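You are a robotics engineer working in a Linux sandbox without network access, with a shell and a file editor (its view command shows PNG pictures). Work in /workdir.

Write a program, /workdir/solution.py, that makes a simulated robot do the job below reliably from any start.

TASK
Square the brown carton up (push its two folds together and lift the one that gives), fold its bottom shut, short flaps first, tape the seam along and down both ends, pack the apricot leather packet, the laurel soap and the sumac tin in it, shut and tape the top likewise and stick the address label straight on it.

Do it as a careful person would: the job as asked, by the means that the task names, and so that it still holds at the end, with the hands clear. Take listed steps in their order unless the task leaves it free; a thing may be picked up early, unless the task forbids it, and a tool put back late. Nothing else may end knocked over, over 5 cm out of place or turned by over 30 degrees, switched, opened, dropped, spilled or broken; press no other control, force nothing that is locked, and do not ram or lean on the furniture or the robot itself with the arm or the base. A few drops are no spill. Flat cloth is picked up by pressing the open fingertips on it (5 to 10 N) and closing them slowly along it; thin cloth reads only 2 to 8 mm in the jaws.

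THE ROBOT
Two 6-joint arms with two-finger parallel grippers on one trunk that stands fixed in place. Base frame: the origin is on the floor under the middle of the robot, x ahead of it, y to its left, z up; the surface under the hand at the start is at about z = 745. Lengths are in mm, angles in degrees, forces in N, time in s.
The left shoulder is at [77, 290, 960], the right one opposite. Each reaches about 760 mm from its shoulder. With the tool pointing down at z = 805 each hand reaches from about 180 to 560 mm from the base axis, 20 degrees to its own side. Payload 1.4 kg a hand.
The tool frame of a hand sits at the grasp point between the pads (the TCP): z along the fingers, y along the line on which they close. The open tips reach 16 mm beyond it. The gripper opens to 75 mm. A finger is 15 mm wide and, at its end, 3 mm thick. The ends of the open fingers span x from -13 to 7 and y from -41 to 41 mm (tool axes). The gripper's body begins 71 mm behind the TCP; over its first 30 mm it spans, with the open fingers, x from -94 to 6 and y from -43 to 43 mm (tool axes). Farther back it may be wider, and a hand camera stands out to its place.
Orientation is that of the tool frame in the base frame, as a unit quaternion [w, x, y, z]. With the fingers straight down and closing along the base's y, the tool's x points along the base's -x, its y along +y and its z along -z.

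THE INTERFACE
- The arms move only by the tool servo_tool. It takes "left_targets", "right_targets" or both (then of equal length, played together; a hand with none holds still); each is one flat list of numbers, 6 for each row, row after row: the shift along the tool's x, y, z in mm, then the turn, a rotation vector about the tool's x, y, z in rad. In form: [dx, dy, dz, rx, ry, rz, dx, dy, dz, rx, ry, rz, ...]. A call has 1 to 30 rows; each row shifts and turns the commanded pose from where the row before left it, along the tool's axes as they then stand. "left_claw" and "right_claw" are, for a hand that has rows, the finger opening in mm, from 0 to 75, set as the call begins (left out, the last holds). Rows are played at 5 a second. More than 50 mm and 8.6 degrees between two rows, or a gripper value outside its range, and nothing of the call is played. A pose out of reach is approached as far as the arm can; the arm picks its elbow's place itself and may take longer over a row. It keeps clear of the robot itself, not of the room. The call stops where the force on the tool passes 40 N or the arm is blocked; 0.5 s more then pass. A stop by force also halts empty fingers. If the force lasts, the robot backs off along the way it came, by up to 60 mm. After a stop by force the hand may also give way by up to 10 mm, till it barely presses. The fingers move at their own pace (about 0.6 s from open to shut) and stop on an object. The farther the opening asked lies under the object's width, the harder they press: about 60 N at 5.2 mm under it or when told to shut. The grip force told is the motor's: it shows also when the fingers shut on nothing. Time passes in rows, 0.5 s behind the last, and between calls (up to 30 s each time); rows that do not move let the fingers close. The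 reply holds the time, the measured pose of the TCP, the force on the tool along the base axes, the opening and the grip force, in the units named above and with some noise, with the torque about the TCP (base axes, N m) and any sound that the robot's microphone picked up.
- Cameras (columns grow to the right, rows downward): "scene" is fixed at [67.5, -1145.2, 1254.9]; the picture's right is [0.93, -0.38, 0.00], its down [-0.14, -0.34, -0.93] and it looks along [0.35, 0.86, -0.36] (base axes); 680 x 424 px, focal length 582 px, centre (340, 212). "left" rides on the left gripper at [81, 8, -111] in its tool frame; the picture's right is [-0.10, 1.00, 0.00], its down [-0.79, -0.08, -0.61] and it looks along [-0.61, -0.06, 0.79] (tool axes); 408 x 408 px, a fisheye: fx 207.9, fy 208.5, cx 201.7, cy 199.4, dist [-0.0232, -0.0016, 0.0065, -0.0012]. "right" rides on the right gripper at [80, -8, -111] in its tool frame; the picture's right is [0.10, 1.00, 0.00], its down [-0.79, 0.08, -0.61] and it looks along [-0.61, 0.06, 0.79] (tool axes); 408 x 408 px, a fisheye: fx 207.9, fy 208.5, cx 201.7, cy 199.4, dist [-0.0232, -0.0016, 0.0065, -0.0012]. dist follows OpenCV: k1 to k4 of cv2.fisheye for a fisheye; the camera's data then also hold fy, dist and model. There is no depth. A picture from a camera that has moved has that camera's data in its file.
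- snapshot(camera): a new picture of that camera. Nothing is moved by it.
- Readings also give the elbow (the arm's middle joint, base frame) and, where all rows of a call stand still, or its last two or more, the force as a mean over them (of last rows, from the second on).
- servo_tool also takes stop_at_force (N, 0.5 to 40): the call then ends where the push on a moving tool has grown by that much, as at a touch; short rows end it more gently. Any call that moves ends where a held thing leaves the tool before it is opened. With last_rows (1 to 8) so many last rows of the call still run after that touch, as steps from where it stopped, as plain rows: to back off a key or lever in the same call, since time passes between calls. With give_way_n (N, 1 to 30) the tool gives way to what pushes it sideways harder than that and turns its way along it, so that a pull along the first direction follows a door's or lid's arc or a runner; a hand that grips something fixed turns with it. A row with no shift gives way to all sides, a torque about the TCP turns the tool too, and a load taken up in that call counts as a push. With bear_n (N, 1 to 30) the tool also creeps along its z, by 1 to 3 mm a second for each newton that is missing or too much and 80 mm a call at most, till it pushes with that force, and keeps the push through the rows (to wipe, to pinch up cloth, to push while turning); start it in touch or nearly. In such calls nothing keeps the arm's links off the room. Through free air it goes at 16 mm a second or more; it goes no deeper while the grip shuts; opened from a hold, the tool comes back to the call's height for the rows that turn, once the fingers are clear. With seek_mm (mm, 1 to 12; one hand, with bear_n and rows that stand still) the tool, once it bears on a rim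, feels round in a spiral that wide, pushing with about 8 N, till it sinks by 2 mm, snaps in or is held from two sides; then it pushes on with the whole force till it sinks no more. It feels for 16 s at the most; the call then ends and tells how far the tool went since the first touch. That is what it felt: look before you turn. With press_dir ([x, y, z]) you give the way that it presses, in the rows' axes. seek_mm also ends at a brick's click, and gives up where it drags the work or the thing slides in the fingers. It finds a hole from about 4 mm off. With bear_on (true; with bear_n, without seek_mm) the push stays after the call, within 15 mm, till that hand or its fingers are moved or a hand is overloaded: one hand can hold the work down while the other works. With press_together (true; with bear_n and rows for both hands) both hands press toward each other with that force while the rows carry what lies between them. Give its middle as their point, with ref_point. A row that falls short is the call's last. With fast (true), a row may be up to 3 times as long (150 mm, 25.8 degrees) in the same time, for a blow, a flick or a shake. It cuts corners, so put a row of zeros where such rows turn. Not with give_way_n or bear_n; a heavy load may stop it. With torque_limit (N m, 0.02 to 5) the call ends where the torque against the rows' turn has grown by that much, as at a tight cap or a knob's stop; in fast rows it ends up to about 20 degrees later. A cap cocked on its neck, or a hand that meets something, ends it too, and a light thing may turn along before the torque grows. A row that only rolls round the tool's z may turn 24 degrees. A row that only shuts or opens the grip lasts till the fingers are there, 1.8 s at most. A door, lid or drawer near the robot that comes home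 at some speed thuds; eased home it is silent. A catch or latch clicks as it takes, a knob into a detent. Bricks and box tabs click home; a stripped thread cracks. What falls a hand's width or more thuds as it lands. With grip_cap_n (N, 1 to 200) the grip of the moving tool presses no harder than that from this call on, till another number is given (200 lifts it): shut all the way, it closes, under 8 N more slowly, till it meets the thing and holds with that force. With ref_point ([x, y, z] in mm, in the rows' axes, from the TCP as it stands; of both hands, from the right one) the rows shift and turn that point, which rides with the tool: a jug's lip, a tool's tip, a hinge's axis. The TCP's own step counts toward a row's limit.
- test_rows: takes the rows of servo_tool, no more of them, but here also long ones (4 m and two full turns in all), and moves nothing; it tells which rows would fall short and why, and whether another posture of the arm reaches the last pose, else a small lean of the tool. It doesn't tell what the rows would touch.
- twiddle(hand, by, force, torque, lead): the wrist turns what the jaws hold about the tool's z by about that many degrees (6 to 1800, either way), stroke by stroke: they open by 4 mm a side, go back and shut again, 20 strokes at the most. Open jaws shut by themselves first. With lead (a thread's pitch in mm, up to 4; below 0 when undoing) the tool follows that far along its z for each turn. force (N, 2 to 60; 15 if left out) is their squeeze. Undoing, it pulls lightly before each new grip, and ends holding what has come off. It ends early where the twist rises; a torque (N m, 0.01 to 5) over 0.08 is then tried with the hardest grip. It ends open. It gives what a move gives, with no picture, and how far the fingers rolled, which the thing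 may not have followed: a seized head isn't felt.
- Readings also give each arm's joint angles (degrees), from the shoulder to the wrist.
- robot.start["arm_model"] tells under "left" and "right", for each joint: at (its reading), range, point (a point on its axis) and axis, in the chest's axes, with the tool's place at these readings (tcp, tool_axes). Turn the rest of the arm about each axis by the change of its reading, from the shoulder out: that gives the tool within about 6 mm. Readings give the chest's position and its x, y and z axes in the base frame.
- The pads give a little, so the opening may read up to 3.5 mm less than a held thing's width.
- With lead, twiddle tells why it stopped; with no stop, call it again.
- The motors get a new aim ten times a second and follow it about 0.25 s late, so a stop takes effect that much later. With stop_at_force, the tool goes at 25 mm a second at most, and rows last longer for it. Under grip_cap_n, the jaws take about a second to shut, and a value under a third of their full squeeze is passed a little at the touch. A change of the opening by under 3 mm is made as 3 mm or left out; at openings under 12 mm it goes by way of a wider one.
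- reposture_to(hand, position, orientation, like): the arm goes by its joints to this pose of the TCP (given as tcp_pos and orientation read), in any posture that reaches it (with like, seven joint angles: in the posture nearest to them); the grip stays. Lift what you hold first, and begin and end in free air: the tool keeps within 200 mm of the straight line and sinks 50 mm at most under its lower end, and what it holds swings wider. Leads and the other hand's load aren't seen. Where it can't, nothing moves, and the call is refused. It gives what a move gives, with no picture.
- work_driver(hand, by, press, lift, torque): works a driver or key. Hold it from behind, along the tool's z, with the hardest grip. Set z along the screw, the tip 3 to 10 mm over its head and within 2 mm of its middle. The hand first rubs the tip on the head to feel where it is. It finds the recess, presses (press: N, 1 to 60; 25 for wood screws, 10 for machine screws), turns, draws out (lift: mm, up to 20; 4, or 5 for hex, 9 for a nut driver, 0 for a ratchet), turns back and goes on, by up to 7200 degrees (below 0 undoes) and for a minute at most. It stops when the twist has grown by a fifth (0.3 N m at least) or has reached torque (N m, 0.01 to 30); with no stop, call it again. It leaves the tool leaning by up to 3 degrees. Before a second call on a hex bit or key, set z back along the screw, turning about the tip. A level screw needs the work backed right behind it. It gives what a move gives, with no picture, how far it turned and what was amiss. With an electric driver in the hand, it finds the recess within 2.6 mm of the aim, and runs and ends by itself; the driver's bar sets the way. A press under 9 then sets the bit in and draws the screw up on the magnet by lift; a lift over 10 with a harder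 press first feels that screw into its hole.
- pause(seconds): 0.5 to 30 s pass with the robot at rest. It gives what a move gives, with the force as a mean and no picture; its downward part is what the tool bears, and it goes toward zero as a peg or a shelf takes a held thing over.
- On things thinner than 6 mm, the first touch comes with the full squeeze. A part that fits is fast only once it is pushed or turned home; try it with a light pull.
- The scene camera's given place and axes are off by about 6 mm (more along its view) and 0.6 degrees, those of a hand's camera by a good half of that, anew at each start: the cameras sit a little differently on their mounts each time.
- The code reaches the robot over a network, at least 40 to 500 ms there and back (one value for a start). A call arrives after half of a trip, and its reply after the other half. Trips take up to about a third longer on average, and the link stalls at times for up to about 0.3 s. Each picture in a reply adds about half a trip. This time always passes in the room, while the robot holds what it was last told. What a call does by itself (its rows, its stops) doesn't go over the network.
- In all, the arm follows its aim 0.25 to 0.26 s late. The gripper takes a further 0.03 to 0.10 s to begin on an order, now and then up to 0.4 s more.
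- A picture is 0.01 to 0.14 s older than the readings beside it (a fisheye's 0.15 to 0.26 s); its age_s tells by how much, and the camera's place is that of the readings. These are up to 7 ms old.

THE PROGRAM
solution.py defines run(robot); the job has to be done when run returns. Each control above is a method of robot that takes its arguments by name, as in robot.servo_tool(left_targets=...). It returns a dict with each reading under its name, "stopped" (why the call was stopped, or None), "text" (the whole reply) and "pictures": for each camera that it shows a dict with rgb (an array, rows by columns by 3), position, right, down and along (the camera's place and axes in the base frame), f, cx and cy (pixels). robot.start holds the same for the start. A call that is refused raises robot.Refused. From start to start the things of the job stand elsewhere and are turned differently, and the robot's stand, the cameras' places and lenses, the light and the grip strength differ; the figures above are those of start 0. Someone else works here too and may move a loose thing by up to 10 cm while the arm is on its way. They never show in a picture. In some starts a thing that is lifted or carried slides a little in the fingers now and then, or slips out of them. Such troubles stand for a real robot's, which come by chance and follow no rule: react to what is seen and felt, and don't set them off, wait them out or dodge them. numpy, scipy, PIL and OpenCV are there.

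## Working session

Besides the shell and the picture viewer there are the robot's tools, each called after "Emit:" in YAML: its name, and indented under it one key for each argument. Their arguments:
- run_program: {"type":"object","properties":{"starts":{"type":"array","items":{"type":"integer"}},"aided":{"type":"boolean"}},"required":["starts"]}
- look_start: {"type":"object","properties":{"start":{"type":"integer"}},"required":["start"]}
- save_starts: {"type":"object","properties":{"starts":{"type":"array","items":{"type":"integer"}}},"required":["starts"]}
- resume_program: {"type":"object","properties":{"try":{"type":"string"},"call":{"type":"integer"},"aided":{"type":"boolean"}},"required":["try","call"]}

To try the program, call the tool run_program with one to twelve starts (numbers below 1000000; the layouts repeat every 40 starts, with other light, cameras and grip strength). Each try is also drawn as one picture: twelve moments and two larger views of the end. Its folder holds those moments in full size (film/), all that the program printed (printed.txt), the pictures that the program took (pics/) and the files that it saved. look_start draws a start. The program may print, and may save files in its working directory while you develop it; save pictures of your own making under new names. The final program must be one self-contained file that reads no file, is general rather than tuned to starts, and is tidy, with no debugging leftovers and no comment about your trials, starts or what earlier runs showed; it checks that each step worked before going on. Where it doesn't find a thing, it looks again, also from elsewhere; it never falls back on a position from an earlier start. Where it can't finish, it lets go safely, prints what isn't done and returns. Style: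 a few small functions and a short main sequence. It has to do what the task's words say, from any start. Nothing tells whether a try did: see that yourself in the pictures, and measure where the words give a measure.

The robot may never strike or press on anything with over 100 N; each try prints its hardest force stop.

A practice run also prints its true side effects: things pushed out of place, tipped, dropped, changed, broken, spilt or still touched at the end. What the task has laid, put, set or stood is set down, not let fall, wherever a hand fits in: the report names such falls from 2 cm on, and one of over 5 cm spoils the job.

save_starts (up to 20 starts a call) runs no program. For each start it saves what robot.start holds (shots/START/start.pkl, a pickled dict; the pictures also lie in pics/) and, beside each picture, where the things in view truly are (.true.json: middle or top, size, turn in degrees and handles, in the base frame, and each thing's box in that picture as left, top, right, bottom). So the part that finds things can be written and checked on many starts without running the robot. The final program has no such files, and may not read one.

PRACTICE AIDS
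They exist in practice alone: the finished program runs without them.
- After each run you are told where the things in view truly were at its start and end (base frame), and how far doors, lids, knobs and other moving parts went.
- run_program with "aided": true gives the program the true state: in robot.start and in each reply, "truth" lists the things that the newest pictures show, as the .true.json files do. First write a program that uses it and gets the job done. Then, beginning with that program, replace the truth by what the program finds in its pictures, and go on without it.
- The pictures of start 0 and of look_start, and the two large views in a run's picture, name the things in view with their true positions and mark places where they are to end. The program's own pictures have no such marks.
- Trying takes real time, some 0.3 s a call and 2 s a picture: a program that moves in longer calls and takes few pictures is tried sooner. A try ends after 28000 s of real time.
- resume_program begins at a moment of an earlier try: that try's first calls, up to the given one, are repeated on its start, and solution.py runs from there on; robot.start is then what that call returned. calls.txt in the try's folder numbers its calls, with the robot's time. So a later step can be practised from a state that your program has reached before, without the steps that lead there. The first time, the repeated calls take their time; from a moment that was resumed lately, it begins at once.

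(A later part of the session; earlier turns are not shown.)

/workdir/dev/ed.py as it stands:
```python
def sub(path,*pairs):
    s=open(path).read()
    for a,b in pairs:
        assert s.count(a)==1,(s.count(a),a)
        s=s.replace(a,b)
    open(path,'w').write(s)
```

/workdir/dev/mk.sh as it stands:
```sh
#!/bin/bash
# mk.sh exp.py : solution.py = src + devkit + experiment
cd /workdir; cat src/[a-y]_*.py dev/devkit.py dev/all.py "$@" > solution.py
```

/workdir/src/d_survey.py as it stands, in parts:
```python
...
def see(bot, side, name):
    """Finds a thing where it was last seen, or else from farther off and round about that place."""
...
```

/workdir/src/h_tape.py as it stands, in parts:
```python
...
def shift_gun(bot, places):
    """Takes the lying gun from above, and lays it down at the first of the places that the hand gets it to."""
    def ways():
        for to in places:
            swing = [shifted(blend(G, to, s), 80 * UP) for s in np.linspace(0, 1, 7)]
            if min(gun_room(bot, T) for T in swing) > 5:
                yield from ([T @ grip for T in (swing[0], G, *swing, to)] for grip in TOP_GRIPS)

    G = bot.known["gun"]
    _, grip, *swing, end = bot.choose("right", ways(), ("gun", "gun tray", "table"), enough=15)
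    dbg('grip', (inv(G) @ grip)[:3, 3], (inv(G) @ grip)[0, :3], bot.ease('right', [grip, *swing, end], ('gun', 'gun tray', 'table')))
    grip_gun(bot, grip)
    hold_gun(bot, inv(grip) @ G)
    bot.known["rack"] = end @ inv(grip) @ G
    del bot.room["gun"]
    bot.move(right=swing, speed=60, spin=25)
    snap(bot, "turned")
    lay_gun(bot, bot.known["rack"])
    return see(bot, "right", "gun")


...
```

View /workdir/v/a.png

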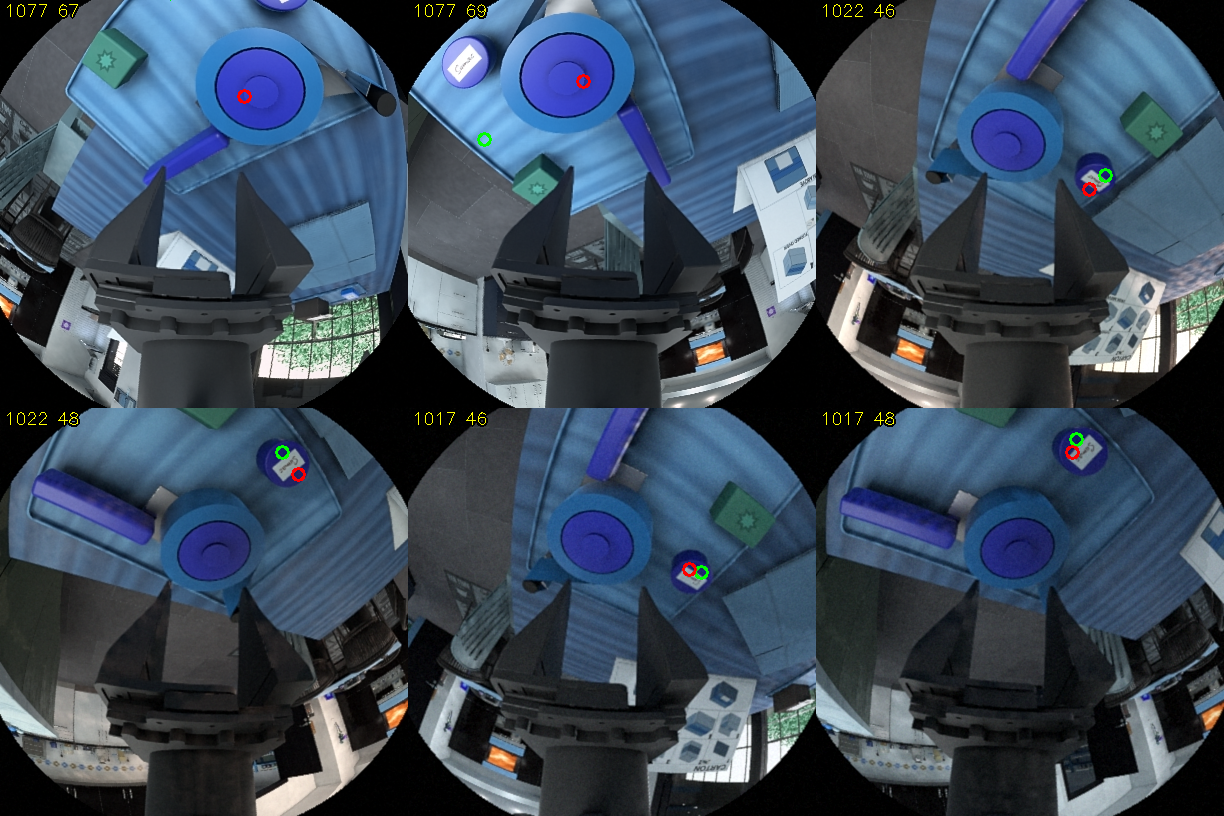

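```bash
cd /workdir/dev && python3 - <<'E'
from ed import sub
sub('../src/h_tape.py',('''    G = bot.known["gun"]
    _, grip, *swing, end''','''    for name in sorted({"soap", "tin"} & set(bot.room)):
        see(bot, "right", name)
    G = bot.known["gun"]
    _, grip, *swing, end'''),
('''    """Takes the lying gun from above, and lays it down at the first of the places that the hand gets it to."""''',
'''    """Looks where its neighbours lie, takes the gun from above and lays it at the first place that it can get to."""'))
E
cd /workdir; cat dev/dryall.sh; cat dev/e39.py | head -60; timeout 550 dev/dryall.sh dev/e39.py 14 9 17 22 2>&1 | cut -c1-200 | tail -40
```

```text
#!/bin/bash
# dryall.sh exp.py starts... : dry runs, worst line per (function, kind)
cd /workdir; dev/mk.sh $1; shift
echo "$@" | tr ' ' '\n' | OMP_NUM_THREADS=1 OPENBLAS_NUM_THREADS=1 xargs -P2 -I{} sh -c 'python3 dev/dry.py {} > /tmp/dry_{}.txt 2>&1'
python3 - "$@" <<'P'
import sys,re
for st in sys.argv[1:]:
    t=open(f'/tmp/dry_{st}.txt').read(); W={}
    for m in re.finditer(r'DRY: (\w+) \d+ (room \w+ \w+|body \w+ \w+|table \w+ \w+|arms \S+|short \w+) (.*)',t):
        if re.match(r'room \w+ (packet|soap|tin|gun)',m[2]) and m[1] in ('pick','grip_gun','lay_gun'): continue
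        v=re.match(r'-?\d+',m[3]); k=m[1]+':'+m[2].replace('right','R').replace('left','L').replace('room ','').replace(' ','.')
        W[k]=min(W.get(k,99),int(v[0])) if v else ''
    tr=re.findall(r'TROUBLE.*',t)+(t.strip().split('\n')[-3:] if 'Traceback' in t else [])
    print(st,*[f'{k}{v}' for k,v in W.items()],*[x.replace("'","")[:170] for x in tr])
P
def run(robot): stages(robot, *ALL)
14
9 drag_tray:R.gun-23 let_go:R.gun-24
17
22  File "<stdin>", line 8
    '''    """Looks where its neighbours lie, takes the gun from above and lays it at the first place that it can get to."""'))
    ^
SyntaxError: unterminated triple-quoted string literal (detected at line 8)
```

```bash
cd /workdir/dev && python3 - <<'E'
from ed import sub
sub('../src/h_tape.py',('''    G = bot.known["gun"]
    _, grip, *swing, end''','''    for name in sorted({"soap", "tin"} & set(bot.room)):
        see(bot, "right", name)
    G = bot.known["gun"]
    _, grip, *swing, end'''),
('Takes the lying gun from above, and lays it down at the first of the places that the hand gets it to.',
'Looks where its neighbours lie, takes the gun from above and lays it at the first place that it can get to.'))
E
cd /workdir; timeout 550 dev/dryall.sh dev/e39.py 37 3 2>&1 | cut -c1-200 | tail -40; dev/mk.sh dev/e40.py; cat dev/e40.py
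```

```text
37 hook_flap:arms.cmd4
3
_persist, _run, _count = persist, run, itertools.count()
def persist(g, step):
    global VERBOSE
    BOTS.append(g); VERBOSE = False
    ok = _persist(g, step); k = next(_count)
    if ok: checkpoint(g, f'{k}_{step.__name__}'); tell(g); carton_truth(g)
    else: print('GAVE UP', step.__name__)
    return ok
def run(robot):
    try:
        _run(Spy(robot))
    finally: dump(BOTS[-1])
```

Emit:
run_program:
  starts: [1022,43,1077,1051,1082,1085,1088,1091,1099,1101,1106,1113]
  aided: true

```text
start 1022: the program ran to its end; ended at 2046 s after 913 calls; force stops 0; side effects: none; picture: runs/095_start1022/film.png
truly, at the start (base frame, mm): apricot leather packet middle [494.0, 357.0, 760.0], turned 135.0 degrees; brown carton inside top [423.0, -32.0, 823.0], turned -96.0 degrees; laurel soap middle [380.0, -350.0, 766.0], turned -95.0 degrees; sumac tin middle [479.0, -363.0, 763.0], turned -99.0 degrees; address label middle [395.0, 260.0, 825.0], turned 135.0 degrees; brown carton back bottom flap middle [363.0, -176.0, 756.0], turned to 0.0 degrees (shut 90.0, open 0.0); brown carton right bottom flap middle [363.0, -212.0, 749.0], turned to -0.0 degrees (shut 90.0, open 0.0); brown carton left bottom flap middle [387.0, 7.0, 753.0], turned to 0.0 degrees (shut 90.0, open 0.0); label feeder middle [372.0, 237.0, 787.0], turned 135.0 degrees; brown carton front bottom flap middle [379.0, -27.0, 747.0], turned to 0.0 degrees (shut 90.0, open 0.0); brown carton back wall middle [456.0, -186.0, 756.0], turned to 178.0 degrees (shut 90.0, open 0.0); brown carton right wall middle [452.0, -222.0, 749.0], turned to 2.0 degrees (shut 90.0, open 0.0); brown carton left wall middle [476.0, -3.0, 753.0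], turned to 2.0 degrees (shut 90.0, open 0.0); brown carton back top flap middle [549.0, -197.0, 756.0], turned to 0.0 degrees (shut 90.0, open 0.0); brown carton right top flap middle [542.0, -231.0, 749.0], turned to -0.0 degrees (shut 90.0, open 0.0); label tray middle [426.0, 290.0, 751.0], turned 135.0 degrees
truly, at the end (base frame, mm): brown carton middle [470.0, -123.0, 802.0], turned -167.0 degrees; address label middle [436.0, -11.0, 860.0], turned 105.0 degrees; label feeder middle [372.0, 237.0, 787.0], turned 135.0 degrees; red tape gun middle [424.0, -487.0, 779.0], turned -10.0 degrees; label tray middle [426.0, 290.0, 751.0], turned 135.0 degrees; tape gun tray middle [428.0, -444.0, 751.0], turned -98.0 degrees; balcony door left sash middle [589.0, 541.0, 1107.0], slid to 0.0 (shut 0.0, open 600.0); brown carton front top flap middle [461.0, -86.0, 858.0], turned to 90.4 degrees (shut 90.0, open 0.0); brown carton right top flap middle [377.0, -65.0, 850.0], turned to 96.1 degrees (shut 90.0, open 0.0); brown carton right wall middle [341.0, -75.0, 802.0], turned to 87.4 degrees (shut 90.0, open 0.0); brown carton back top flap middle [437.0, -12.0, 858.0], turned to 90.5 degrees (shut 90.0, open 0.0); brown carton back wall middle [428.0, 25.0, 802.0], turned to 92.6 degrees (shut 90.0, open 0.0); brown carton left top flap middle [522.0, -33.0, 850.0], turned to 97.0 degrees (shut 90.0, open 0.0); brown carton left wall middle [558.0, -23.0, 802.0], turned to 87.4 degrees (shut 90.0, open 0.0)
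truly, parts that move: brown carton back bottom flap turns from 90 (shut) to 0 (open) degrees: 0 at the start, -61.6 to 90.5 on the way, 90 at the end; brown carton right bottom flap turns from 90 (shut) to 0 (open) degrees: -0 at the start, -0 to 161.6 on the way, 90 at the end; brown carton left bottom flap turns from 90 (shut) to 0 (open) degrees: 0 at the start, 0 to 154.2 on the way, 89.7 at the end; brown carton front bottom flap turns from 90 (shut) to 0 (open) degrees: 0 at the start, 0 to 90.4 on the way, 90 at the end; brown carton back wall turns from 90 (shut) to 0 (open) degrees: 178 at the start, 45 to 178 on the way, 92.6 at the end; brown carton right wall turns from 90 (shut) to 0 (open) degrees: 2 at the start, 2 to 135 on the way, 87.4 at the end; brown carton left wall turns from 90 (shut) to 0 (open) degrees: 2 at the start, 2 to 135 on the way, 87.4 at the end; brown carton back top flap turns from 90 (shut) to 0 (open) degrees: 0 at the start, -7.9 to 90.5 on the way, 90.5 at the end
332 tape: the tape gun is stuck
913 Done.

start 43: the program ran to its end; ended at 1803 s after 823 calls; force stops 0; side effects: none; picture: runs/095_start43/film.png
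truly, at the start (base frame, mm): apricot leather packet middle [493.0, 368.0, 760.0], turned -177.0 degrees; brown carton inside top [376.0, 0.0, 823.0], turned -106.0 degrees; laurel soap middle [368.0, -363.0, 766.0], turned -93.0 degrees; sumac tin middle [467.0, -374.0, 763.0], turned -97.0 degrees; address label middle [500.0, 230.0, 825.0], turned -177.0 degrees; brown carton back bottom flap middle [293.0, -133.0, 756.0], turned to 0.0 degrees (shut 90.0, open 0.0); brown carton right bottom flap middle [287.0, -167.0, 749.0], turned to -0.0 degrees (shut 90.0, open 0.0); brown carton back wall middle [383.0, -158.0, 756.0], turned to 178.0 degrees (shut 90.0, open 0.0); brown carton left bottom flap middle [347.0, 44.0, 753.0], turned to 0.0 degrees (shut 90.0, open 0.0); brown carton right wall middle [374.0, -192.0, 749.0], turned to 2.0 degrees (shut 90.0, open 0.0); brown carton front bottom flap middle [334.0, 12.0, 747.0], turned to 0.0 degrees (shut 90.0, open 0.0); label feeder middle [502.0, 197.0, 787.0], turned -177.0 degrees; brown carton back top flap middle [474.0, -183.0, 756.0], turned to 0.0 degrees (shut 90.0, open 0.0); brown carton left wall middle [433.0, 20.0, 753.0], turned to 2.0 degrees (shut 90.0, open 0.0); brown carton right top flap middle [461.0, -216.0, 749.0], turned to -0.0 degrees (shut 90.0, open 0.0); brown carton front top flap middle [514.0, -39.0, 747.0], turned to 0.0 degrees (shut 90.0, open 0.0)
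truly, at the end (base frame, mm): brown carton middle [473.0, -120.0, 802.0], turned -167.0 degrees; address label middle [436.0, -9.0, 861.0], turned 104.0 degrees; red tape gun middle [415.0, -497.0, 779.0], turned -8.0 degrees; tape gun tray middle [428.0, -453.0, 751.0], turned -97.0 degrees; balcony door left sash middle [589.0, 541.0, 1107.0], slid to 0.0 (shut 0.0, open 600.0); label tray middle [499.0, 273.0, 751.0], turned -177.0 degrees; label feeder middle [503.0, 197.0, 787.0], turned -177.0 degrees; brown carton front top flap middle [465.0, -83.0, 858.0], turned to 90.5 degrees (shut 90.0, open 0.0); brown carton right top flap middle [381.0, -61.0, 850.0], turned to 96.3 degrees (shut 90.0, open 0.0); brown carton right wall middle [344.0, -70.0, 802.0], turned to 87.4 degrees (shut 90.0, open 0.0); brown carton back top flap middle [442.0, -9.0, 858.0], turned to 90.5 degrees (shut 90.0, open 0.0); brown carton left top flap middle [526.0, -31.0, 848.0], turned to 99.1 degrees (shut 90.0, open 0.0); brown carton back wall middle [433.0, 28.0, 802.0], turned to 92.6 degrees (shut 90.0, open 0.0); brown carton left wall middle [562.0, -21.0, 802.0], turned to 87.4 degrees (shut 90.0, open 0.0)
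truly, parts that move: brown carton back bottom flap turns from 90 (shut) to 0 (open) degrees: 0 at the start, -60.2 to 90.5 on the way, 90 at the end; brown carton right bottom flap turns from 90 (shut) to 0 (open) degrees: -0 at the start, -0 to 160.8 on the way, 90 at the end; brown carton back wall turns from 90 (shut) to 0 (open) degrees: 178 at the start, 45 to 178 on the way, 92.6 at the end; brown carton left bottom flap turns from 90 (shut) to 0 (open) degrees: 0 at the start, 0 to 154.2 on the way, 89.7 at the end; brown carton right wall turns from 90 (shut) to 0 (open) degrees: 2 at the start, 2 to 135 on the way, 87.4 at the end; brown carton front bottom flap turns from 90 (shut) to 0 (open) degrees: 0 at the start, 0 to 90.4 on the way, 90 at the end; brown carton back top flap turns from 90 (shut) to 0 (open) degrees: 0 at the start, -7.4 to 90.5 on the way, 90.5 at the end; brown carton left wall turns from 90 (shut) to 0 (open) degrees: 2 at the start, 2 to 135 on the way, 87.4 at the end
823 Done.

start 1077: the program ran to its end; ended at 2223 s after 1013 calls; force stops 0; side effects: none; picture: runs/095_start1077/film.png
truly, at the start (base frame, mm): apricot leather packet middle [443.0, 517.0, 760.0], turned -78.0 degrees; brown carton inside top [424.0, 236.0, 823.0], turned -88.0 degrees; laurel soap middle [518.0, -239.0, 766.0], turned 99.0 degrees; sumac tin middle [418.0, -250.0, 763.0], turned 95.0 degrees; address label middle [578.0, 546.0, 825.0], turned -78.0 degrees; red tape gun middle [444.0, -117.0, 779.0], turned -175.0 degrees; tape gun tray middle [446.0, -162.0, 751.0], turned 95.0 degrees; brown carton left bottom flap middle [382.0, 270.0, 753.0], turned to 0.0 degrees (shut 90.0, open 0.0); label tray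 middle [536.0, 537.0, 751.0], turned -78.0 degrees; brown carton front bottom flap middle [379.0, 234.0, 747.0], turned to 0.0 degrees (shut 90.0, open 0.0)
truly, at the end (base frame, mm): brown carton middle [450.0, 35.0, 802.0], turned -167.0 degrees; apricot leather packet middle [433.0, 71.0, 762.0], turned -169.0 degrees; brown carton inside top [434.0, 110.0, 753.0], turned -167.0 degrees; laurel soap middle [421.0, 143.0, 765.0], turned -170.0 degrees; sumac tin middle [480.0, 150.0, 765.0], turned 101.0 degrees; address label middle [578.0, 546.0, 825.0], turned -78.0 degrees; brown carton back top flap middle [411.0, 183.0, 897.0], turned to 0.6 degrees (shut 90.0, open 0.0); brown carton back wall middle [411.0, 183.0, 803.0], turned to 92.6 degrees (shut 90.0, open 0.0); brown carton left top flap middle [539.0, 133.0, 892.0], turned to 1.4 degrees (shut 90.0, open 0.0); brown carton right top flap middle [321.0, 84.0, 892.0], turned to -1.3 degrees (shut 90.0, open 0.0); red tape gun middle [429.0, -145.0, 779.0], turned 2.0 degrees; brown carton back bottom flap middle [419.0, 146.0, 747.0], turned to 89.9 degrees (shut 90.0, open 0.0); tape gun tray middle [447.0, -163.0, 751.0], turned 94.0 degrees; brown carton left wall middle [540.0, 134.0, 803.0], turned to 87.4 degrees (shut 90.0, open 0.0); label tray middle [536.0, 537.0, 751.0], turned -78.0 degrees; brown carton right wall middle [321.0, 85.0, 803.0], turned to 87.4 degrees (shut 90.0, open 0.0)
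truly, parts that move: brown carton left bottom flap turns from 90 (shut) to 0 (open) degrees: 0 at the start, 0 to 156.5 on the way, 89.7 at the end; brown carton front bottom flap turns from 90 (shut) to 0 (open) degrees: 0 at the start, 0 to 90.5 on the way, 89.9 at the end; brown carton back bottom flap turns from 90 (shut) to 0 (open) degrees: 0 at the start, -58.5 to 90.5 on the way, 89.9 at the end; brown carton right bottom flap turns from 90 (shut) to 0 (open) degrees: -0 at the start, -0.1 to 158.7 on the way, 89.7 at the end; brown carton back wall turns from 90 (shut) to 0 (open) degrees: 178 at the start, 45 to 178 on the way, 92.6 at the end; brown carton right wall turns from 90 (shut) to 0 (open) degrees: 2 at the start, 2 to 135 on the way, 87.4 at the end; brown carton back top flap turns from 90 (shut) to 0 (open) degrees: 0 at the start, -2 to 3.3 on the way, 0.6 at the end; brown carton left wall turns from 90 (shut) to 0 (open) degrees: 2 at the start, 2 to 135 on the way, 87.4 at the end
598 fold_short: the far flap does not fold
649 fold_short: the far flap does not fold
718 fold_short: the far flap does not fold
787 fold_short: the far flap does not fold
798 GAVE UP fold_short
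818 return_gun: the right hand has no room to work
842 return_gun: the right hand has no room to work
867 return_gun: the right hand has no room to work
891 return_gun: the right hand has no room to work
901 GAVE UP return_gun
907 return_trays: the right hand has no room to work
933 return_trays: the right hand has no room to work
958 return_trays: the right hand has no room to work
1013 Not done: folding its top shut; taping its top; sticking the label on; putting the tape gun back

start 1051: the program ran to its end; ended at 2054 s after 951 calls; force stops 0; side effects: none; picture: runs/095_start1051/film.png
truly, at the start (base frame, mm): apricot leather packet middle [542.0, 440.0, 760.0], turned -94.0 degrees; brown carton inside top [406.0, 134.0, 823.0], turned -103.0 degrees; laurel soap middle [522.0, -384.0, 766.0], turned 78.0 degrees; sumac tin middle [425.0, -359.0, 763.0], turned 74.0 degrees; address label middle [680.0, 429.0, 825.0], turned -94.0 degrees; brown carton left bottom flap middle [375.0, 177.0, 753.0], turned to 0.0 degrees (shut 90.0, open 0.0); brown carton front bottom flap middle [363.0, 144.0, 747.0], turned to 0.0 degrees (shut 90.0, open 0.0); brown carton back bottom flap middle [329.0, -2.0, 756.0], turned to 0.0 degrees (shut 90.0, open 0.0); brown carton back wall middle [420.0, -23.0, 756.0], turned to 178.0 degrees (shut 90.0, open 0.0); brown carton left wall middle [462.0, 157.0, 753.0], turned to 2.0 degrees (shut 90.0, open 0.0); red tape gun middle [496.0, -244.0, 779.0], turned 164.0 degrees; brown carton back top flap middle [512.0, -45.0, 756.0], turned to 0.0 degrees (shut 90.0, open 0.0); brown carton left top flap middle [550.0, 136.0, 753.0], turned to 0.0 degrees (shut 90.0, open 0.0); brown carton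 front top flap middle [546.0, 101.0, 747.0], turned to 0.0 degrees (shut 90.0, open 0.0); tape gun tray middle [482.0, -287.0, 751.0], turned 74.0 degrees
truly, at the end (base frame, mm): brown carton middle [474.0, -35.0, 802.0], turned -166.0 degrees; address label middle [438.0, 75.0, 861.0], turned -72.0 degrees; red tape gun middle [482.0, -246.0, 779.0], turned 170.0 degrees; tape gun tray middle [478.0, -283.0, 751.0], turned 76.0 degrees; brown carton back wall middle [430.0, 113.0, 802.0], turned to 92.5 degrees (shut 90.0, open 0.0); brown carton back top flap middle [439.0, 76.0, 858.0], turned to 90.5 degrees (shut 90.0, open 0.0); label tray middle [637.0, 432.0, 751.0], turned -94.0 degrees; brown carton left top flap middle [524.0, 56.0, 849.0], turned to 97.9 degrees (shut 90.0, open 0.0); brown carton right top flap middle [380.0, 22.0, 850.0], turned to 96.5 degrees (shut 90.0, open 0.0); label feeder middle [713.0, 426.0, 787.0], turned -94.0 degrees; brown carton front top flap middle [465.0, 2.0, 858.0], turned to 90.4 degrees (shut 90.0, open 0.0); brown carton left wall middle [560.0, 67.0, 802.0], turned to 87.5 degrees (shut 90.0, open 0.0); brown carton right wall middle [344.0, 11.0, 802.0], turned to 87.5 degrees (shut 90.0, open 0.0); balcony door left sash middle [639.0, 691.0, 1107.0], slid to 0.0 (shut 0.0, open 600.0)
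truly, parts that move: brown carton left bottom flap turns from 90 (shut) to 0 (open) degrees: 0 at the start, 0 to 151.9 on the way, 89.7 at the end; brown carton front bottom flap turns from 90 (shut) to 0 (open) degrees: 0 at the start, 0 to 90.4 on the way, 90 at the end; brown carton back bottom flap turns from 90 (shut) to 0 (open) degrees: 0 at the start, -58.2 to 90.6 on the way, 90 at the end; brown carton back wall turns from 90 (shut) to 0 (open) degrees: 178 at the start, 45 to 178 on the way, 92.5 at the end; brown carton left wall turns from 90 (shut) to 0 (open) degrees: 2 at the start, 2 to 135 on the way, 87.5 at the end; brown carton back top flap turns from 90 (shut) to 0 (open) degrees: 0 at the start, -8.7 to 90.5 on the way, 90.5 at the end; brown carton left top flap turns from 90 (shut) to 0 (open) degrees: 0 at the start, -2.7 to 161.1 on the way, 97.9 at the end; brown carton front top flap turns from 90 (shut) to 0 (open) degrees: 0 at the start, -0.9 to 90.5 on the way, 90.4 at the end
951 Done.

start 1082: the program ran to its end; ended at 1811 s after 773 calls; force stops 0; side effects: none; picture: runs/095_start1082/film.png
truly, at the start (base frame, mm): apricot leather packet middle [303.0, 278.0, 760.0], turned -106.0 degrees; brown carton inside top [369.0, -52.0, 823.0], turned -91.0 degrees; laurel soap middle [296.0, -395.0, 766.0], turned -81.0 degrees; sumac tin middle [396.0, -386.0, 763.0], turned -85.0 degrees; address label middle [436.0, 240.0, 825.0], turned -106.0 degrees; brown carton back bottom flap middle [321.0, -201.0, 756.0], turned to 0.0 degrees (shut 90.0, open 0.0); brown carton right bottom flap middle [324.0, -236.0, 749.0], turned to -0.0 degrees (shut 90.0, open 0.0); brown carton left bottom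 flap middle [329.0, -16.0, 753.0], turned to 0.0 degrees (shut 90.0, open 0.0); brown carton front bottom flap middle [324.0, -51.0, 747.0], turned to 0.0 degrees (shut 90.0, open 0.0); brown carton back wall middle [415.0, -203.0, 756.0], turned to 178.0 degrees (shut 90.0, open 0.0); brown carton right wall middle [414.0, -239.0, 749.0], turned to 2.0 degrees (shut 90.0, open 0.0); brown carton left wall middle [419.0, -18.0, 753.0], turned to 2.0 degrees (shut 90.0, open 0.0); brown carton back top flap middle [508.0, -206.0, 756.0], turned to 0.0 degrees (shut 90.0, open 0.0); brown carton right top flap middle [504.0, -241.0, 749.0], turned to -0.0 degrees (shut 90.0, open 0.0); label tray middle [395.0, 252.0, 751.0], turned -106.0 degrees; label feeder middle [468.0, 231.0, 787.0], turned -106.0 degrees
truly, at the end (base frame, mm): brown carton middle [472.0, -110.0, 802.0], turned -163.0 degrees; address label middle [431.0, -1.0, 860.0], turned -73.0 degrees; balcony door left sash middle [539.0, 541.0, 1107.0], slid to 0.0 (shut 0.0, open 600.0); red tape gun middle [370.0, -520.0, 779.0], turned 5.0 degrees; tape gun tray middle [371.0, -474.0, 751.0], turned -86.0 degrees; label feeder middle [468.0, 231.0, 787.0], turned -106.0 degrees; label tray middle [395.0, 252.0, 751.0], turned -106.0 degrees; brown carton front top flap middle [460.0, -74.0, 858.0], turned to 90.5 degrees (shut 90.0, open 0.0); brown carton right top flap middle [375.0, -58.0, 848.0], turned to 98.7 degrees (shut 90.0, open 0.0); brown carton right wall middle [339.0, -71.0, 802.0], turned to 87.4 degrees (shut 90.0, open 0.0); brown carton back top flap middle [431.0, -2.0, 858.0], turned to 90.5 degrees (shut 90.0, open 0.0); brown carton back wall middle [420.0, 35.0, 802.0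], turned to 92.6 degrees (shut 90.0, open 0.0); brown carton left top flap middle [517.0, -17.0, 848.0], turned to 99.0 degrees (shut 90.0, open 0.0); brown carton left wall middle [553.0, -5.0, 802.0], turned to 87.4 degrees (shut 90.0, open 0.0)
truly, parts that move: brown carton back bottom flap turns from 90 (shut) to 0 (open) degrees: 0 at the start, -60.7 to 90.6 on the way, 90 at the end; brown carton right bottom flap turns from 90 (shut) to 0 (open) degrees: -0 at the start, -0 to 162.8 on the way, 90 at the end; brown carton left bottom flap turns from 90 (shut) to 0 (open) degrees: 0 at the start, 0 to 157.4 on the way, 89.7 at the end; brown carton front bottom flap turns from 90 (shut) to 0 (open) degrees: 0 at the start, 0 to 90.5 on the way, 90 at the end; brown carton back wall turns from 90 (shut) to 0 (open) degrees: 178 at the start, 45 to 178 on the way, 92.6 at the end; brown carton right wall turns from 90 (shut) to 0 (open) degrees: 2 at the start, 2 to 135 on the way, 87.4 at the end; brown carton left wall turns from 90 (shut) to 0 (open) degrees: 2 at the start, 2 to 135 on the way, 87.4 at the end; brown carton back top flap turns from 90 (shut) to 0 (open) degrees: 0 at the start, -7.7 to 90.6 on the way, 90.5 at the end
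773 Done.

start 1085: the program ran to its end; ended at 1876 s after 775 calls; force stops 0; side effects: none; picture: runs/095_start1085/film.png
truly, at the start (base frame, mm): apricot leather packet middle [489.0, 293.0, 760.0], turned -98.0 degrees; brown carton inside top [400.0, -54.0, 823.0], turned -82.0 degrees; laurel soap middle [362.0, -362.0, 766.0], turned -88.0 degrees; sumac tin middle [462.0, -364.0, 763.0], turned -92.0 degrees; address label middle [625.0, 275.0, 825.0], turned -98.0 degrees; brown carton back bottom flap middle [377.0, -209.0, 756.0], turned to 0.0 degrees (shut 90.0, open 0.0); brown carton front bottom flap middle [357.0, -60.0, 747.0], turned to 0.0 degrees (shut 90.0, open 0.0); brown carton left bottom flap middle [356.0, -25.0, 753.0], turned to 0.0 degrees (shut 90.0, open 0.0); brown carton right bottom flap middle [386.0, -243.0, 749.0], turned to -0.0 degrees (shut 90.0, open 0.0); brown carton back wall middle [470.0, -196.0, 756.0], turned to 178.0 degrees (shut 90.0, open 0.0); brown carton left wall middle [445.0, -12.0, 753.0], turned to 2.0 degrees (shut 90.0, open 0.0); brown carton right wall middle [475.0, -231.0, 749.0], turned to 2.0 degrees (shut 90.0, open 0.0); brown carton back top flap middle [563.0, -183.0, 756.0], turned to 0.0 degrees (shut 90.0, open 0.0); brown carton front top flap middle [542.0, -34.0, 747.0], turned to 0.0 degrees (shut 90.0, open 0.0); brown carton left top flap middle [534.0, 0.0, 753.0], turned to 0.0 degrees (shut 90.0, open 0.0); brown carton right top flap middle [564.0, -218.0, 749.0], turned to -0.0 degrees (shut 90.0, open 0.0)
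truly, at the end (base frame, mm): brown carton middle [436.0, -144.0, 802.0], turned -166.0 degrees; address label middle [411.0, -36.0, 861.0], turned -71.0 degrees; red tape gun middle [417.0, -493.0, 779.0], turned -3.0 degrees; tape gun tray middle [424.0, -448.0, 751.0], turned -93.0 degrees; balcony door left sash middle [589.0, 541.0, 1107.0], slid to 0.0 (shut 0.0, open 600.0); brown carton front top flap middle [427.0, -107.0, 858.0], turned to 90.5 degrees (shut 90.0, open 0.0); brown carton right top flap middle [343.0, -86.0, 851.0], turned to 95.4 degrees (shut 90.0, open 0.0); label tray middle [583.0, 280.0, 751.0], turned -98.0 degrees; brown carton right wall middle [306.0, -97.0, 802.0], turned to 87.5 degrees (shut 90.0, open 0.0); label feeder middle [658.0, 270.0, 787.0], turned -98.0 degrees; brown carton back top flap middle [402.0, -33.0, 858.0], turned to 90.5 degrees (shut 90.0, open 0.0); brown carton left top flap middle [487.0, -54.0, 848.0], turned to 100.0 degrees (shut 90.0, open 0.0); brown carton back wall middle [393.0, 4.0, 802.0], turned to 92.5 degrees (shut 90.0, open 0.0); brown carton left wall middle [523.0, -43.0, 802.0], turned to 87.5 degrees (shut 90.0, open 0.0); pane tray middle [500.0, -403.0, 595.0], turned -90.0 degrees
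truly, parts that move: brown carton back bottom flap turns from 90 (shut) to 0 (open) degrees: 0 at the start, -59.3 to 90.5 on the way, 90 at the end; brown carton front bottom flap turns from 90 (shut) to 0 (open) degrees: 0 at the start, 0 to 90.4 on the way, 90 at the end; brown carton left bottom flap turns from 90 (shut) to 0 (open) degrees: 0 at the start, 0 to 154.9 on the way, 89.7 at the end; brown carton right bottom flap turns from 90 (shut) to 0 (open) degrees: -0 at the start, -0.1 to 158.7 on the way, 90 at the end; brown carton back wall turns from 90 (shut) to 0 (open) degrees: 178 at the start, 45 to 178 on the way, 92.5 at the end; brown carton left wall turns from 90 (shut) to 0 (open) degrees: 2 at the start, 2 to 135 on the way, 87.5 at the end; brown carton right wall turns from 90 (shut) to 0 (open) degrees: 2 at the start, 2 to 135 on the way, 87.5 at the end; brown carton back top flap turns from 90 (shut) to 0 (open) degrees: 0 at the start, -7.7 to 90.5 on the way, 90.5 at the end
775 Done.

start 1088: the program ran to its end; ended at 2099 s after 875 calls; force stops 0; side effects: none; picture: runs/095_start1088/film.png
truly, at the start (base frame, mm): apricot leather packet middle [429.0, 305.0, 760.0], turned 84.0 degrees; brown carton inside top [348.0, -10.0, 823.0], turned -77.0 degrees; laurel soap middle [475.0, -489.0, 766.0], turned 117.0 degrees; sumac tin middle [383.0, -529.0, 763.0], turned 113.0 degrees; address label middle [291.0, 319.0, 825.0], turned 84.0 degrees; brown carton left bottom flap middle [301.0, 15.0, 753.0], turned to 0.0 degrees (shut 90.0, open 0.0); brown carton back bottom flap middle [340.0, -166.0, 756.0], turned to 0.0 degrees (shut 90.0, open 0.0); brown carton front bottom flap middle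 [305.0, -20.0, 747.0], turned to 0.0 degrees (shut 90.0, open 0.0); brown carton left wall middle [388.0, 36.0, 753.0], turned to 2.0 degrees (shut 90.0, open 0.0); brown carton right bottom flap middle [352.0, -199.0, 749.0], turned to -0.0 degrees (shut 90.0, open 0.0); brown carton back wall middle [431.0, -144.0, 756.0], turned to 178.0 degrees (shut 90.0, open 0.0); label feeder middle [259.0, 322.0, 787.0], turned 84.0 degrees; brown carton right wall middle [439.0, -178.0, 749.0], turned to 2.0 degrees (shut 90.0, open 0.0); brown carton left top flap middle [476.0, 57.0, 753.0], turned to 0.0 degrees (shut 90.0, open 0.0); label tray middle [334.0, 314.0, 751.0], turned 84.0 degrees; brown carton back top flap middle [522.0, -122.0, 756.0], turned to 0.0 degrees (shut 90.0, open 0.0)
truly, at the end (base frame, mm): brown carton middle [482.0, -125.0, 802.0], turned -167.0 degrees; address label middle [450.0, -14.0, 860.0], turned -78.0 degrees; red tape gun middle [367.0, -396.0, 779.0], turned -157.0 degrees; label feeder middle [259.0, 322.0, 787.0], turned 84.0 degrees; label tray middle [334.0, 315.0, 751.0], turned 84.0 degrees; tape gun tray middle [382.0, -436.0, 751.0], turned 113.0 degrees; balcony door left sash middle [539.0, 541.0, 1107.0], slid to 0.0 (shut 0.0, open 600.0); brown carton front top flap middle [473.0, -88.0, 858.0], turned to 90.4 degrees (shut 90.0, open 0.0); brown carton right top flap middle [389.0, -67.0, 849.0], turned to 97.9 degrees (shut 90.0, open 0.0); brown carton right wall middle [352.0, -77.0, 802.0], turned to 87.5 degrees (shut 90.0, open 0.0); brown carton back top flap middle [449.0, -15.0, 858.0], turned to 90.5 degrees (shut 90.0, open 0.0); brown carton back wall middle [440.0, 23.0, 802.0], turned to 92.5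 degrees (shut 90.0, open 0.0); brown carton left top flap middle [534.0, -36.0, 850.0], turned to 96.9 degrees (shut 90.0, open 0.0); brown carton left wall middle [570.0, -25.0, 802.0], turned to 87.5 degrees (shut 90.0, open 0.0)
truly, parts that move: brown carton left bottom flap turns from 90 (shut) to 0 (open) degrees: 0 at the start, 0 to 160.4 on the way, 89.7 at the end; brown carton back bottom flap turns from 90 (shut) to 0 (open) degrees: 0 at the start, -58.1 to 90.5 on the way, 90 at the end; brown carton front bottom flap turns from 90 (shut) to 0 (open) degrees: 0 at the start, 0 to 90.5 on the way, 90 at the end; brown carton left wall turns from 90 (shut) to 0 (open) degrees: 2 at the start, 2 to 135 on the way, 87.5 at the end; brown carton right bottom flap turns from 90 (shut) to 0 (open) degrees: -0 at the start, -0.1 to 163.2 on the way, 89.7 at the end; brown carton back wall turns from 90 (shut) to 0 (open) degrees: 178 at the start, 45 to 178 on the way, 92.5 at the end; brown carton right wall turns from 90 (shut) to 0 (open) degrees: 2 at the start, 2 to 135 on the way, 87.5 at the end; brown carton left top flap turns from 90 (shut) to 0 (open) degrees: 0 at the start, -2.5 to 159.5 on the way, 96.9 at the end
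671 what the right hand held has slipped out
875 Done.

start 1091: the program ran to its end; ended at 2356 s after 1003 calls; force stops 0; side effects: none; picture: runs/095_start1091/film.png
truly, at the start (base frame, mm): apricot leather packet middle [543.0, 440.0, 760.0], turned -94.0 degrees; brown carton inside top [406.0, 134.0, 823.0], turned -103.0 degrees; laurel soap middle [522.0, -385.0, 766.0], turned 78.0 degrees; sumac tin middle [425.0, -359.0, 763.0], turned 74.0 degrees; address label middle [680.0, 429.0, 825.0], turned -94.0 degrees; red tape gun middle [495.0, -245.0, 779.0], turned 164.0 degrees; tape gun tray middle [482.0, -287.0, 751.0], turned 74.0 degrees; brown carton left bottom flap middle [375.0, 177.0, 753.0], turned to 0.0 degrees (shut 90.0, open 0.0)
truly, at the end (base frame, mm): brown carton middle [467.0, -41.0, 802.0], turned -165.0 degrees; address label middle [428.0, 71.0, 861.0], turned -72.0 degrees; red tape gun middle [498.0, -257.0, 779.0], turned 174.0 degrees; tape gun tray middle [487.0, -289.0, 751.0], turned 76.0 degrees; brown carton back wall middle [420.0, 106.0, 802.0], turned to 92.5 degrees (shut 90.0, open 0.0); brown carton back top flap middle [430.0, 69.0, 858.0], turned to 90.4 degrees (shut 90.0, open 0.0); label tray middle [637.0, 432.0, 751.0], turned -94.0 degrees; brown carton left top flap middle [515.0, 51.0, 849.0], turned to 98.2 degrees (shut 90.0, open 0.0); brown carton right top flap middle [372.0, 14.0, 851.0], turned to 95.3 degrees (shut 90.0, open 0.0); label feeder middle [713.0, 426.0, 787.0], turned -95.0 degrees; brown carton front top flap middle [457.0, -4.0, 858.0], turned to 90.4 degrees (shut 90.0, open 0.0); brown carton left wall middle [551.0, 62.0, 802.0],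 turned to 87.5 degrees (shut 90.0, open 0.0); brown carton right wall middle [335.0, 3.0, 802.0], turned to 87.5 degrees (shut 90.0, open 0.0); balcony door left sash middle [639.0, 691.0, 1107.0], slid to 0.0 (shut 0.0, open 600.0)
truly, parts that move: brown carton left bottom flap turns from 90 (shut) to 0 (open) degrees: 0 at the start, 0 to 153.5 on the way, 89.7 at the end; brown carton back wall turns from 90 (shut) to 0 (open) degrees: 178 at the start, 45 to 178 on the way, 92.5 at the end; brown carton back bottom flap turns from 90 (shut) to 0 (open) degrees: 0 at the start, -58.5 to 90.6 on the way, 90 at the end; brown carton left wall turns from 90 (shut) to 0 (open) degrees: 2 at the start, 2 to 135 on the way, 87.5 at the end; brown carton front bottom flap turns from 90 (shut) to 0 (open) degrees: 0 at the start, 0 to 90.4 on the way, 90 at the end; brown carton back top flap turns from 90 (shut) to 0 (open) degrees: 0 at the start, -8.4 to 90.5 on the way, 90.4 at the end; brown carton right bottom flap turns from 90 (shut) to 0 (open) degrees: -0 at the start, -0.1 to 164.1 on the way, 89.7 at the end; brown carton front top flap turns from 90 (shut) to 0 (open) degrees: 0 at the start, -0.9 to 90.5 on the way, 90.4 at the end
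85 rack_gun: what the right hand held has slipped out
571 what the right hand held has slipped out
1003 Done.

start 1099: the program ran to its end; ended at 1824 s after 824 calls; force stops 0; side effects: none; picture: runs/095_start1099/film.png
truly, at the start (base frame, mm): apricot leather packet middle [358.0, 205.0, 760.0], turned -5.0 degrees; brown carton inside top [354.0, -42.0, 823.0], turned -67.0 degrees; laurel soap middle [395.0, -375.0, 766.0], turned -85.0 degrees; sumac tin middle [495.0, -371.0, 763.0], turned -89.0 degrees; address label middle [370.0, 342.0, 825.0], turned -5.0 degrees; brown carton back bottom flap middle [373.0, -197.0, 756.0], turned to 0.0 degrees (shut 90.0, open 0.0); brown carton left bottom flap middle [303.0, -26.0, 753.0], turned to 0.0 degrees (shut 90.0, open 0.0); brown carton front bottom flap middle [313.0, -60.0, 747.0], turned to 0.0 degrees (shut 90.0, open 0.0); brown carton right bottom flap middle [391.0, -228.0, 749.0], turned to -0.0 degrees (shut 90.0, open 0.0); brown carton left wall middle [385.0, 10.0, 753.0], turned to 2.0 degrees (shut 90.0, open 0.0); brown carton back wall middle [459.0, -160.0, 756.0], turned to 178.0 degrees (shut 90.0, open 0.0); brown carton right wall middle [473.0, -192.0, 749.0], turned to 2.0 degrees (shut 90.0, open 0.0); brown carton left top flap middle [468.0, 46.0, 753.0], turned to 0.0 degrees (shut 90.0, open 0.0); brown carton front top flap middle [485.0, 15.0, 747.0], turned to 0.0 degrees (shut 90.0, open 0.0); brown carton back top flap middle [545.0, -123.0, 756.0], turned to 0.0 degrees (shut 90.0, open 0.0); label tray middle [366.0, 300.0, 751.0], turned -5.0 degrees
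truly, at the end (base frame, mm): brown carton middle [481.0, -114.0, 802.0], turned -160.0 degrees; address label middle [436.0, -7.0, 861.0], turned -70.0 degrees; label tray middle [367.0, 299.0, 751.0], turned -5.0 degrees; red tape gun middle [459.0, -499.0, 779.0], turned 1.0 degrees; tape gun tray middle [463.0, -457.0, 751.0], turned -89.0 degrees; balcony door left sash middle [589.0, 541.0, 1107.0], slid to 0.0 (shut 0.0, open 600.0); brown carton front top flap middle [469.0, -78.0, 858.0], turned to 90.5 degrees (shut 90.0, open 0.0); brown carton right top flap middle [382.0, -66.0, 848.0], turned to 99.3 degrees (shut 90.0, open 0.0); brown carton right wall middle [347.0, -80.0, 802.0], turned to 87.5 degrees (shut 90.0, open 0.0); brown carton back top flap middle [437.0, -7.0, 858.0], turned to 90.5 degrees (shut 90.0, open 0.0); brown carton left top flap middle [523.0, -19.0, 848.0], turned to 98.6 degrees (shut 90.0, open 0.0); brown carton back wall middle [424.0, 29.0, 802.0], turned to 92.5 degrees (shut 90.0, open 0.0); brown carton left wall middle [558.0, -5.0, 802.0], turned to 87.5 degrees (shut 90.0, open 0.0)
truly, parts that move: brown carton back bottom flap turns from 90 (shut) to 0 (open) degrees: 0 at the start, -59.8 to 90.5 on the way, 90 at the end; brown carton left bottom flap turns from 90 (shut) to 0 (open) degrees: 0 at the start, 0 to 155.9 on the way, 89.7 at the end; brown carton front bottom flap turns from 90 (shut) to 0 (open) degrees: 0 at the start, 0 to 90.5 on the way, 90 at the end; brown carton right bottom flap turns from 90 (shut) to 0 (open) degrees: -0 at the start, -0.1 to 159.5 on the way, 90 at the end; brown carton left wall turns from 90 (shut) to 0 (open) degrees: 2 at the start, 2 to 135 on the way, 87.5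 at the end; brown carton back wall turns from 90 (shut) to 0 (open) degrees: 178 at the start, 45 to 178 on the way, 92.5 at the end; brown carton right wall turns from 90 (shut) to 0 (open) degrees: 2 at the start, 2 to 135 on the way, 87.5 at the end; brown carton left top flap turns from 90 (shut) to 0 (open) degrees: 0 at the start, -2 to 162 on the way, 98.6 at the end
428 what the left hand held has slipped out
824 Done.

start 1101: the program ran to its end; ended at 2401 s after 1077 calls; force stops 2, the hardest at 40 N; side effects: none; picture: runs/095_start1101/film.png
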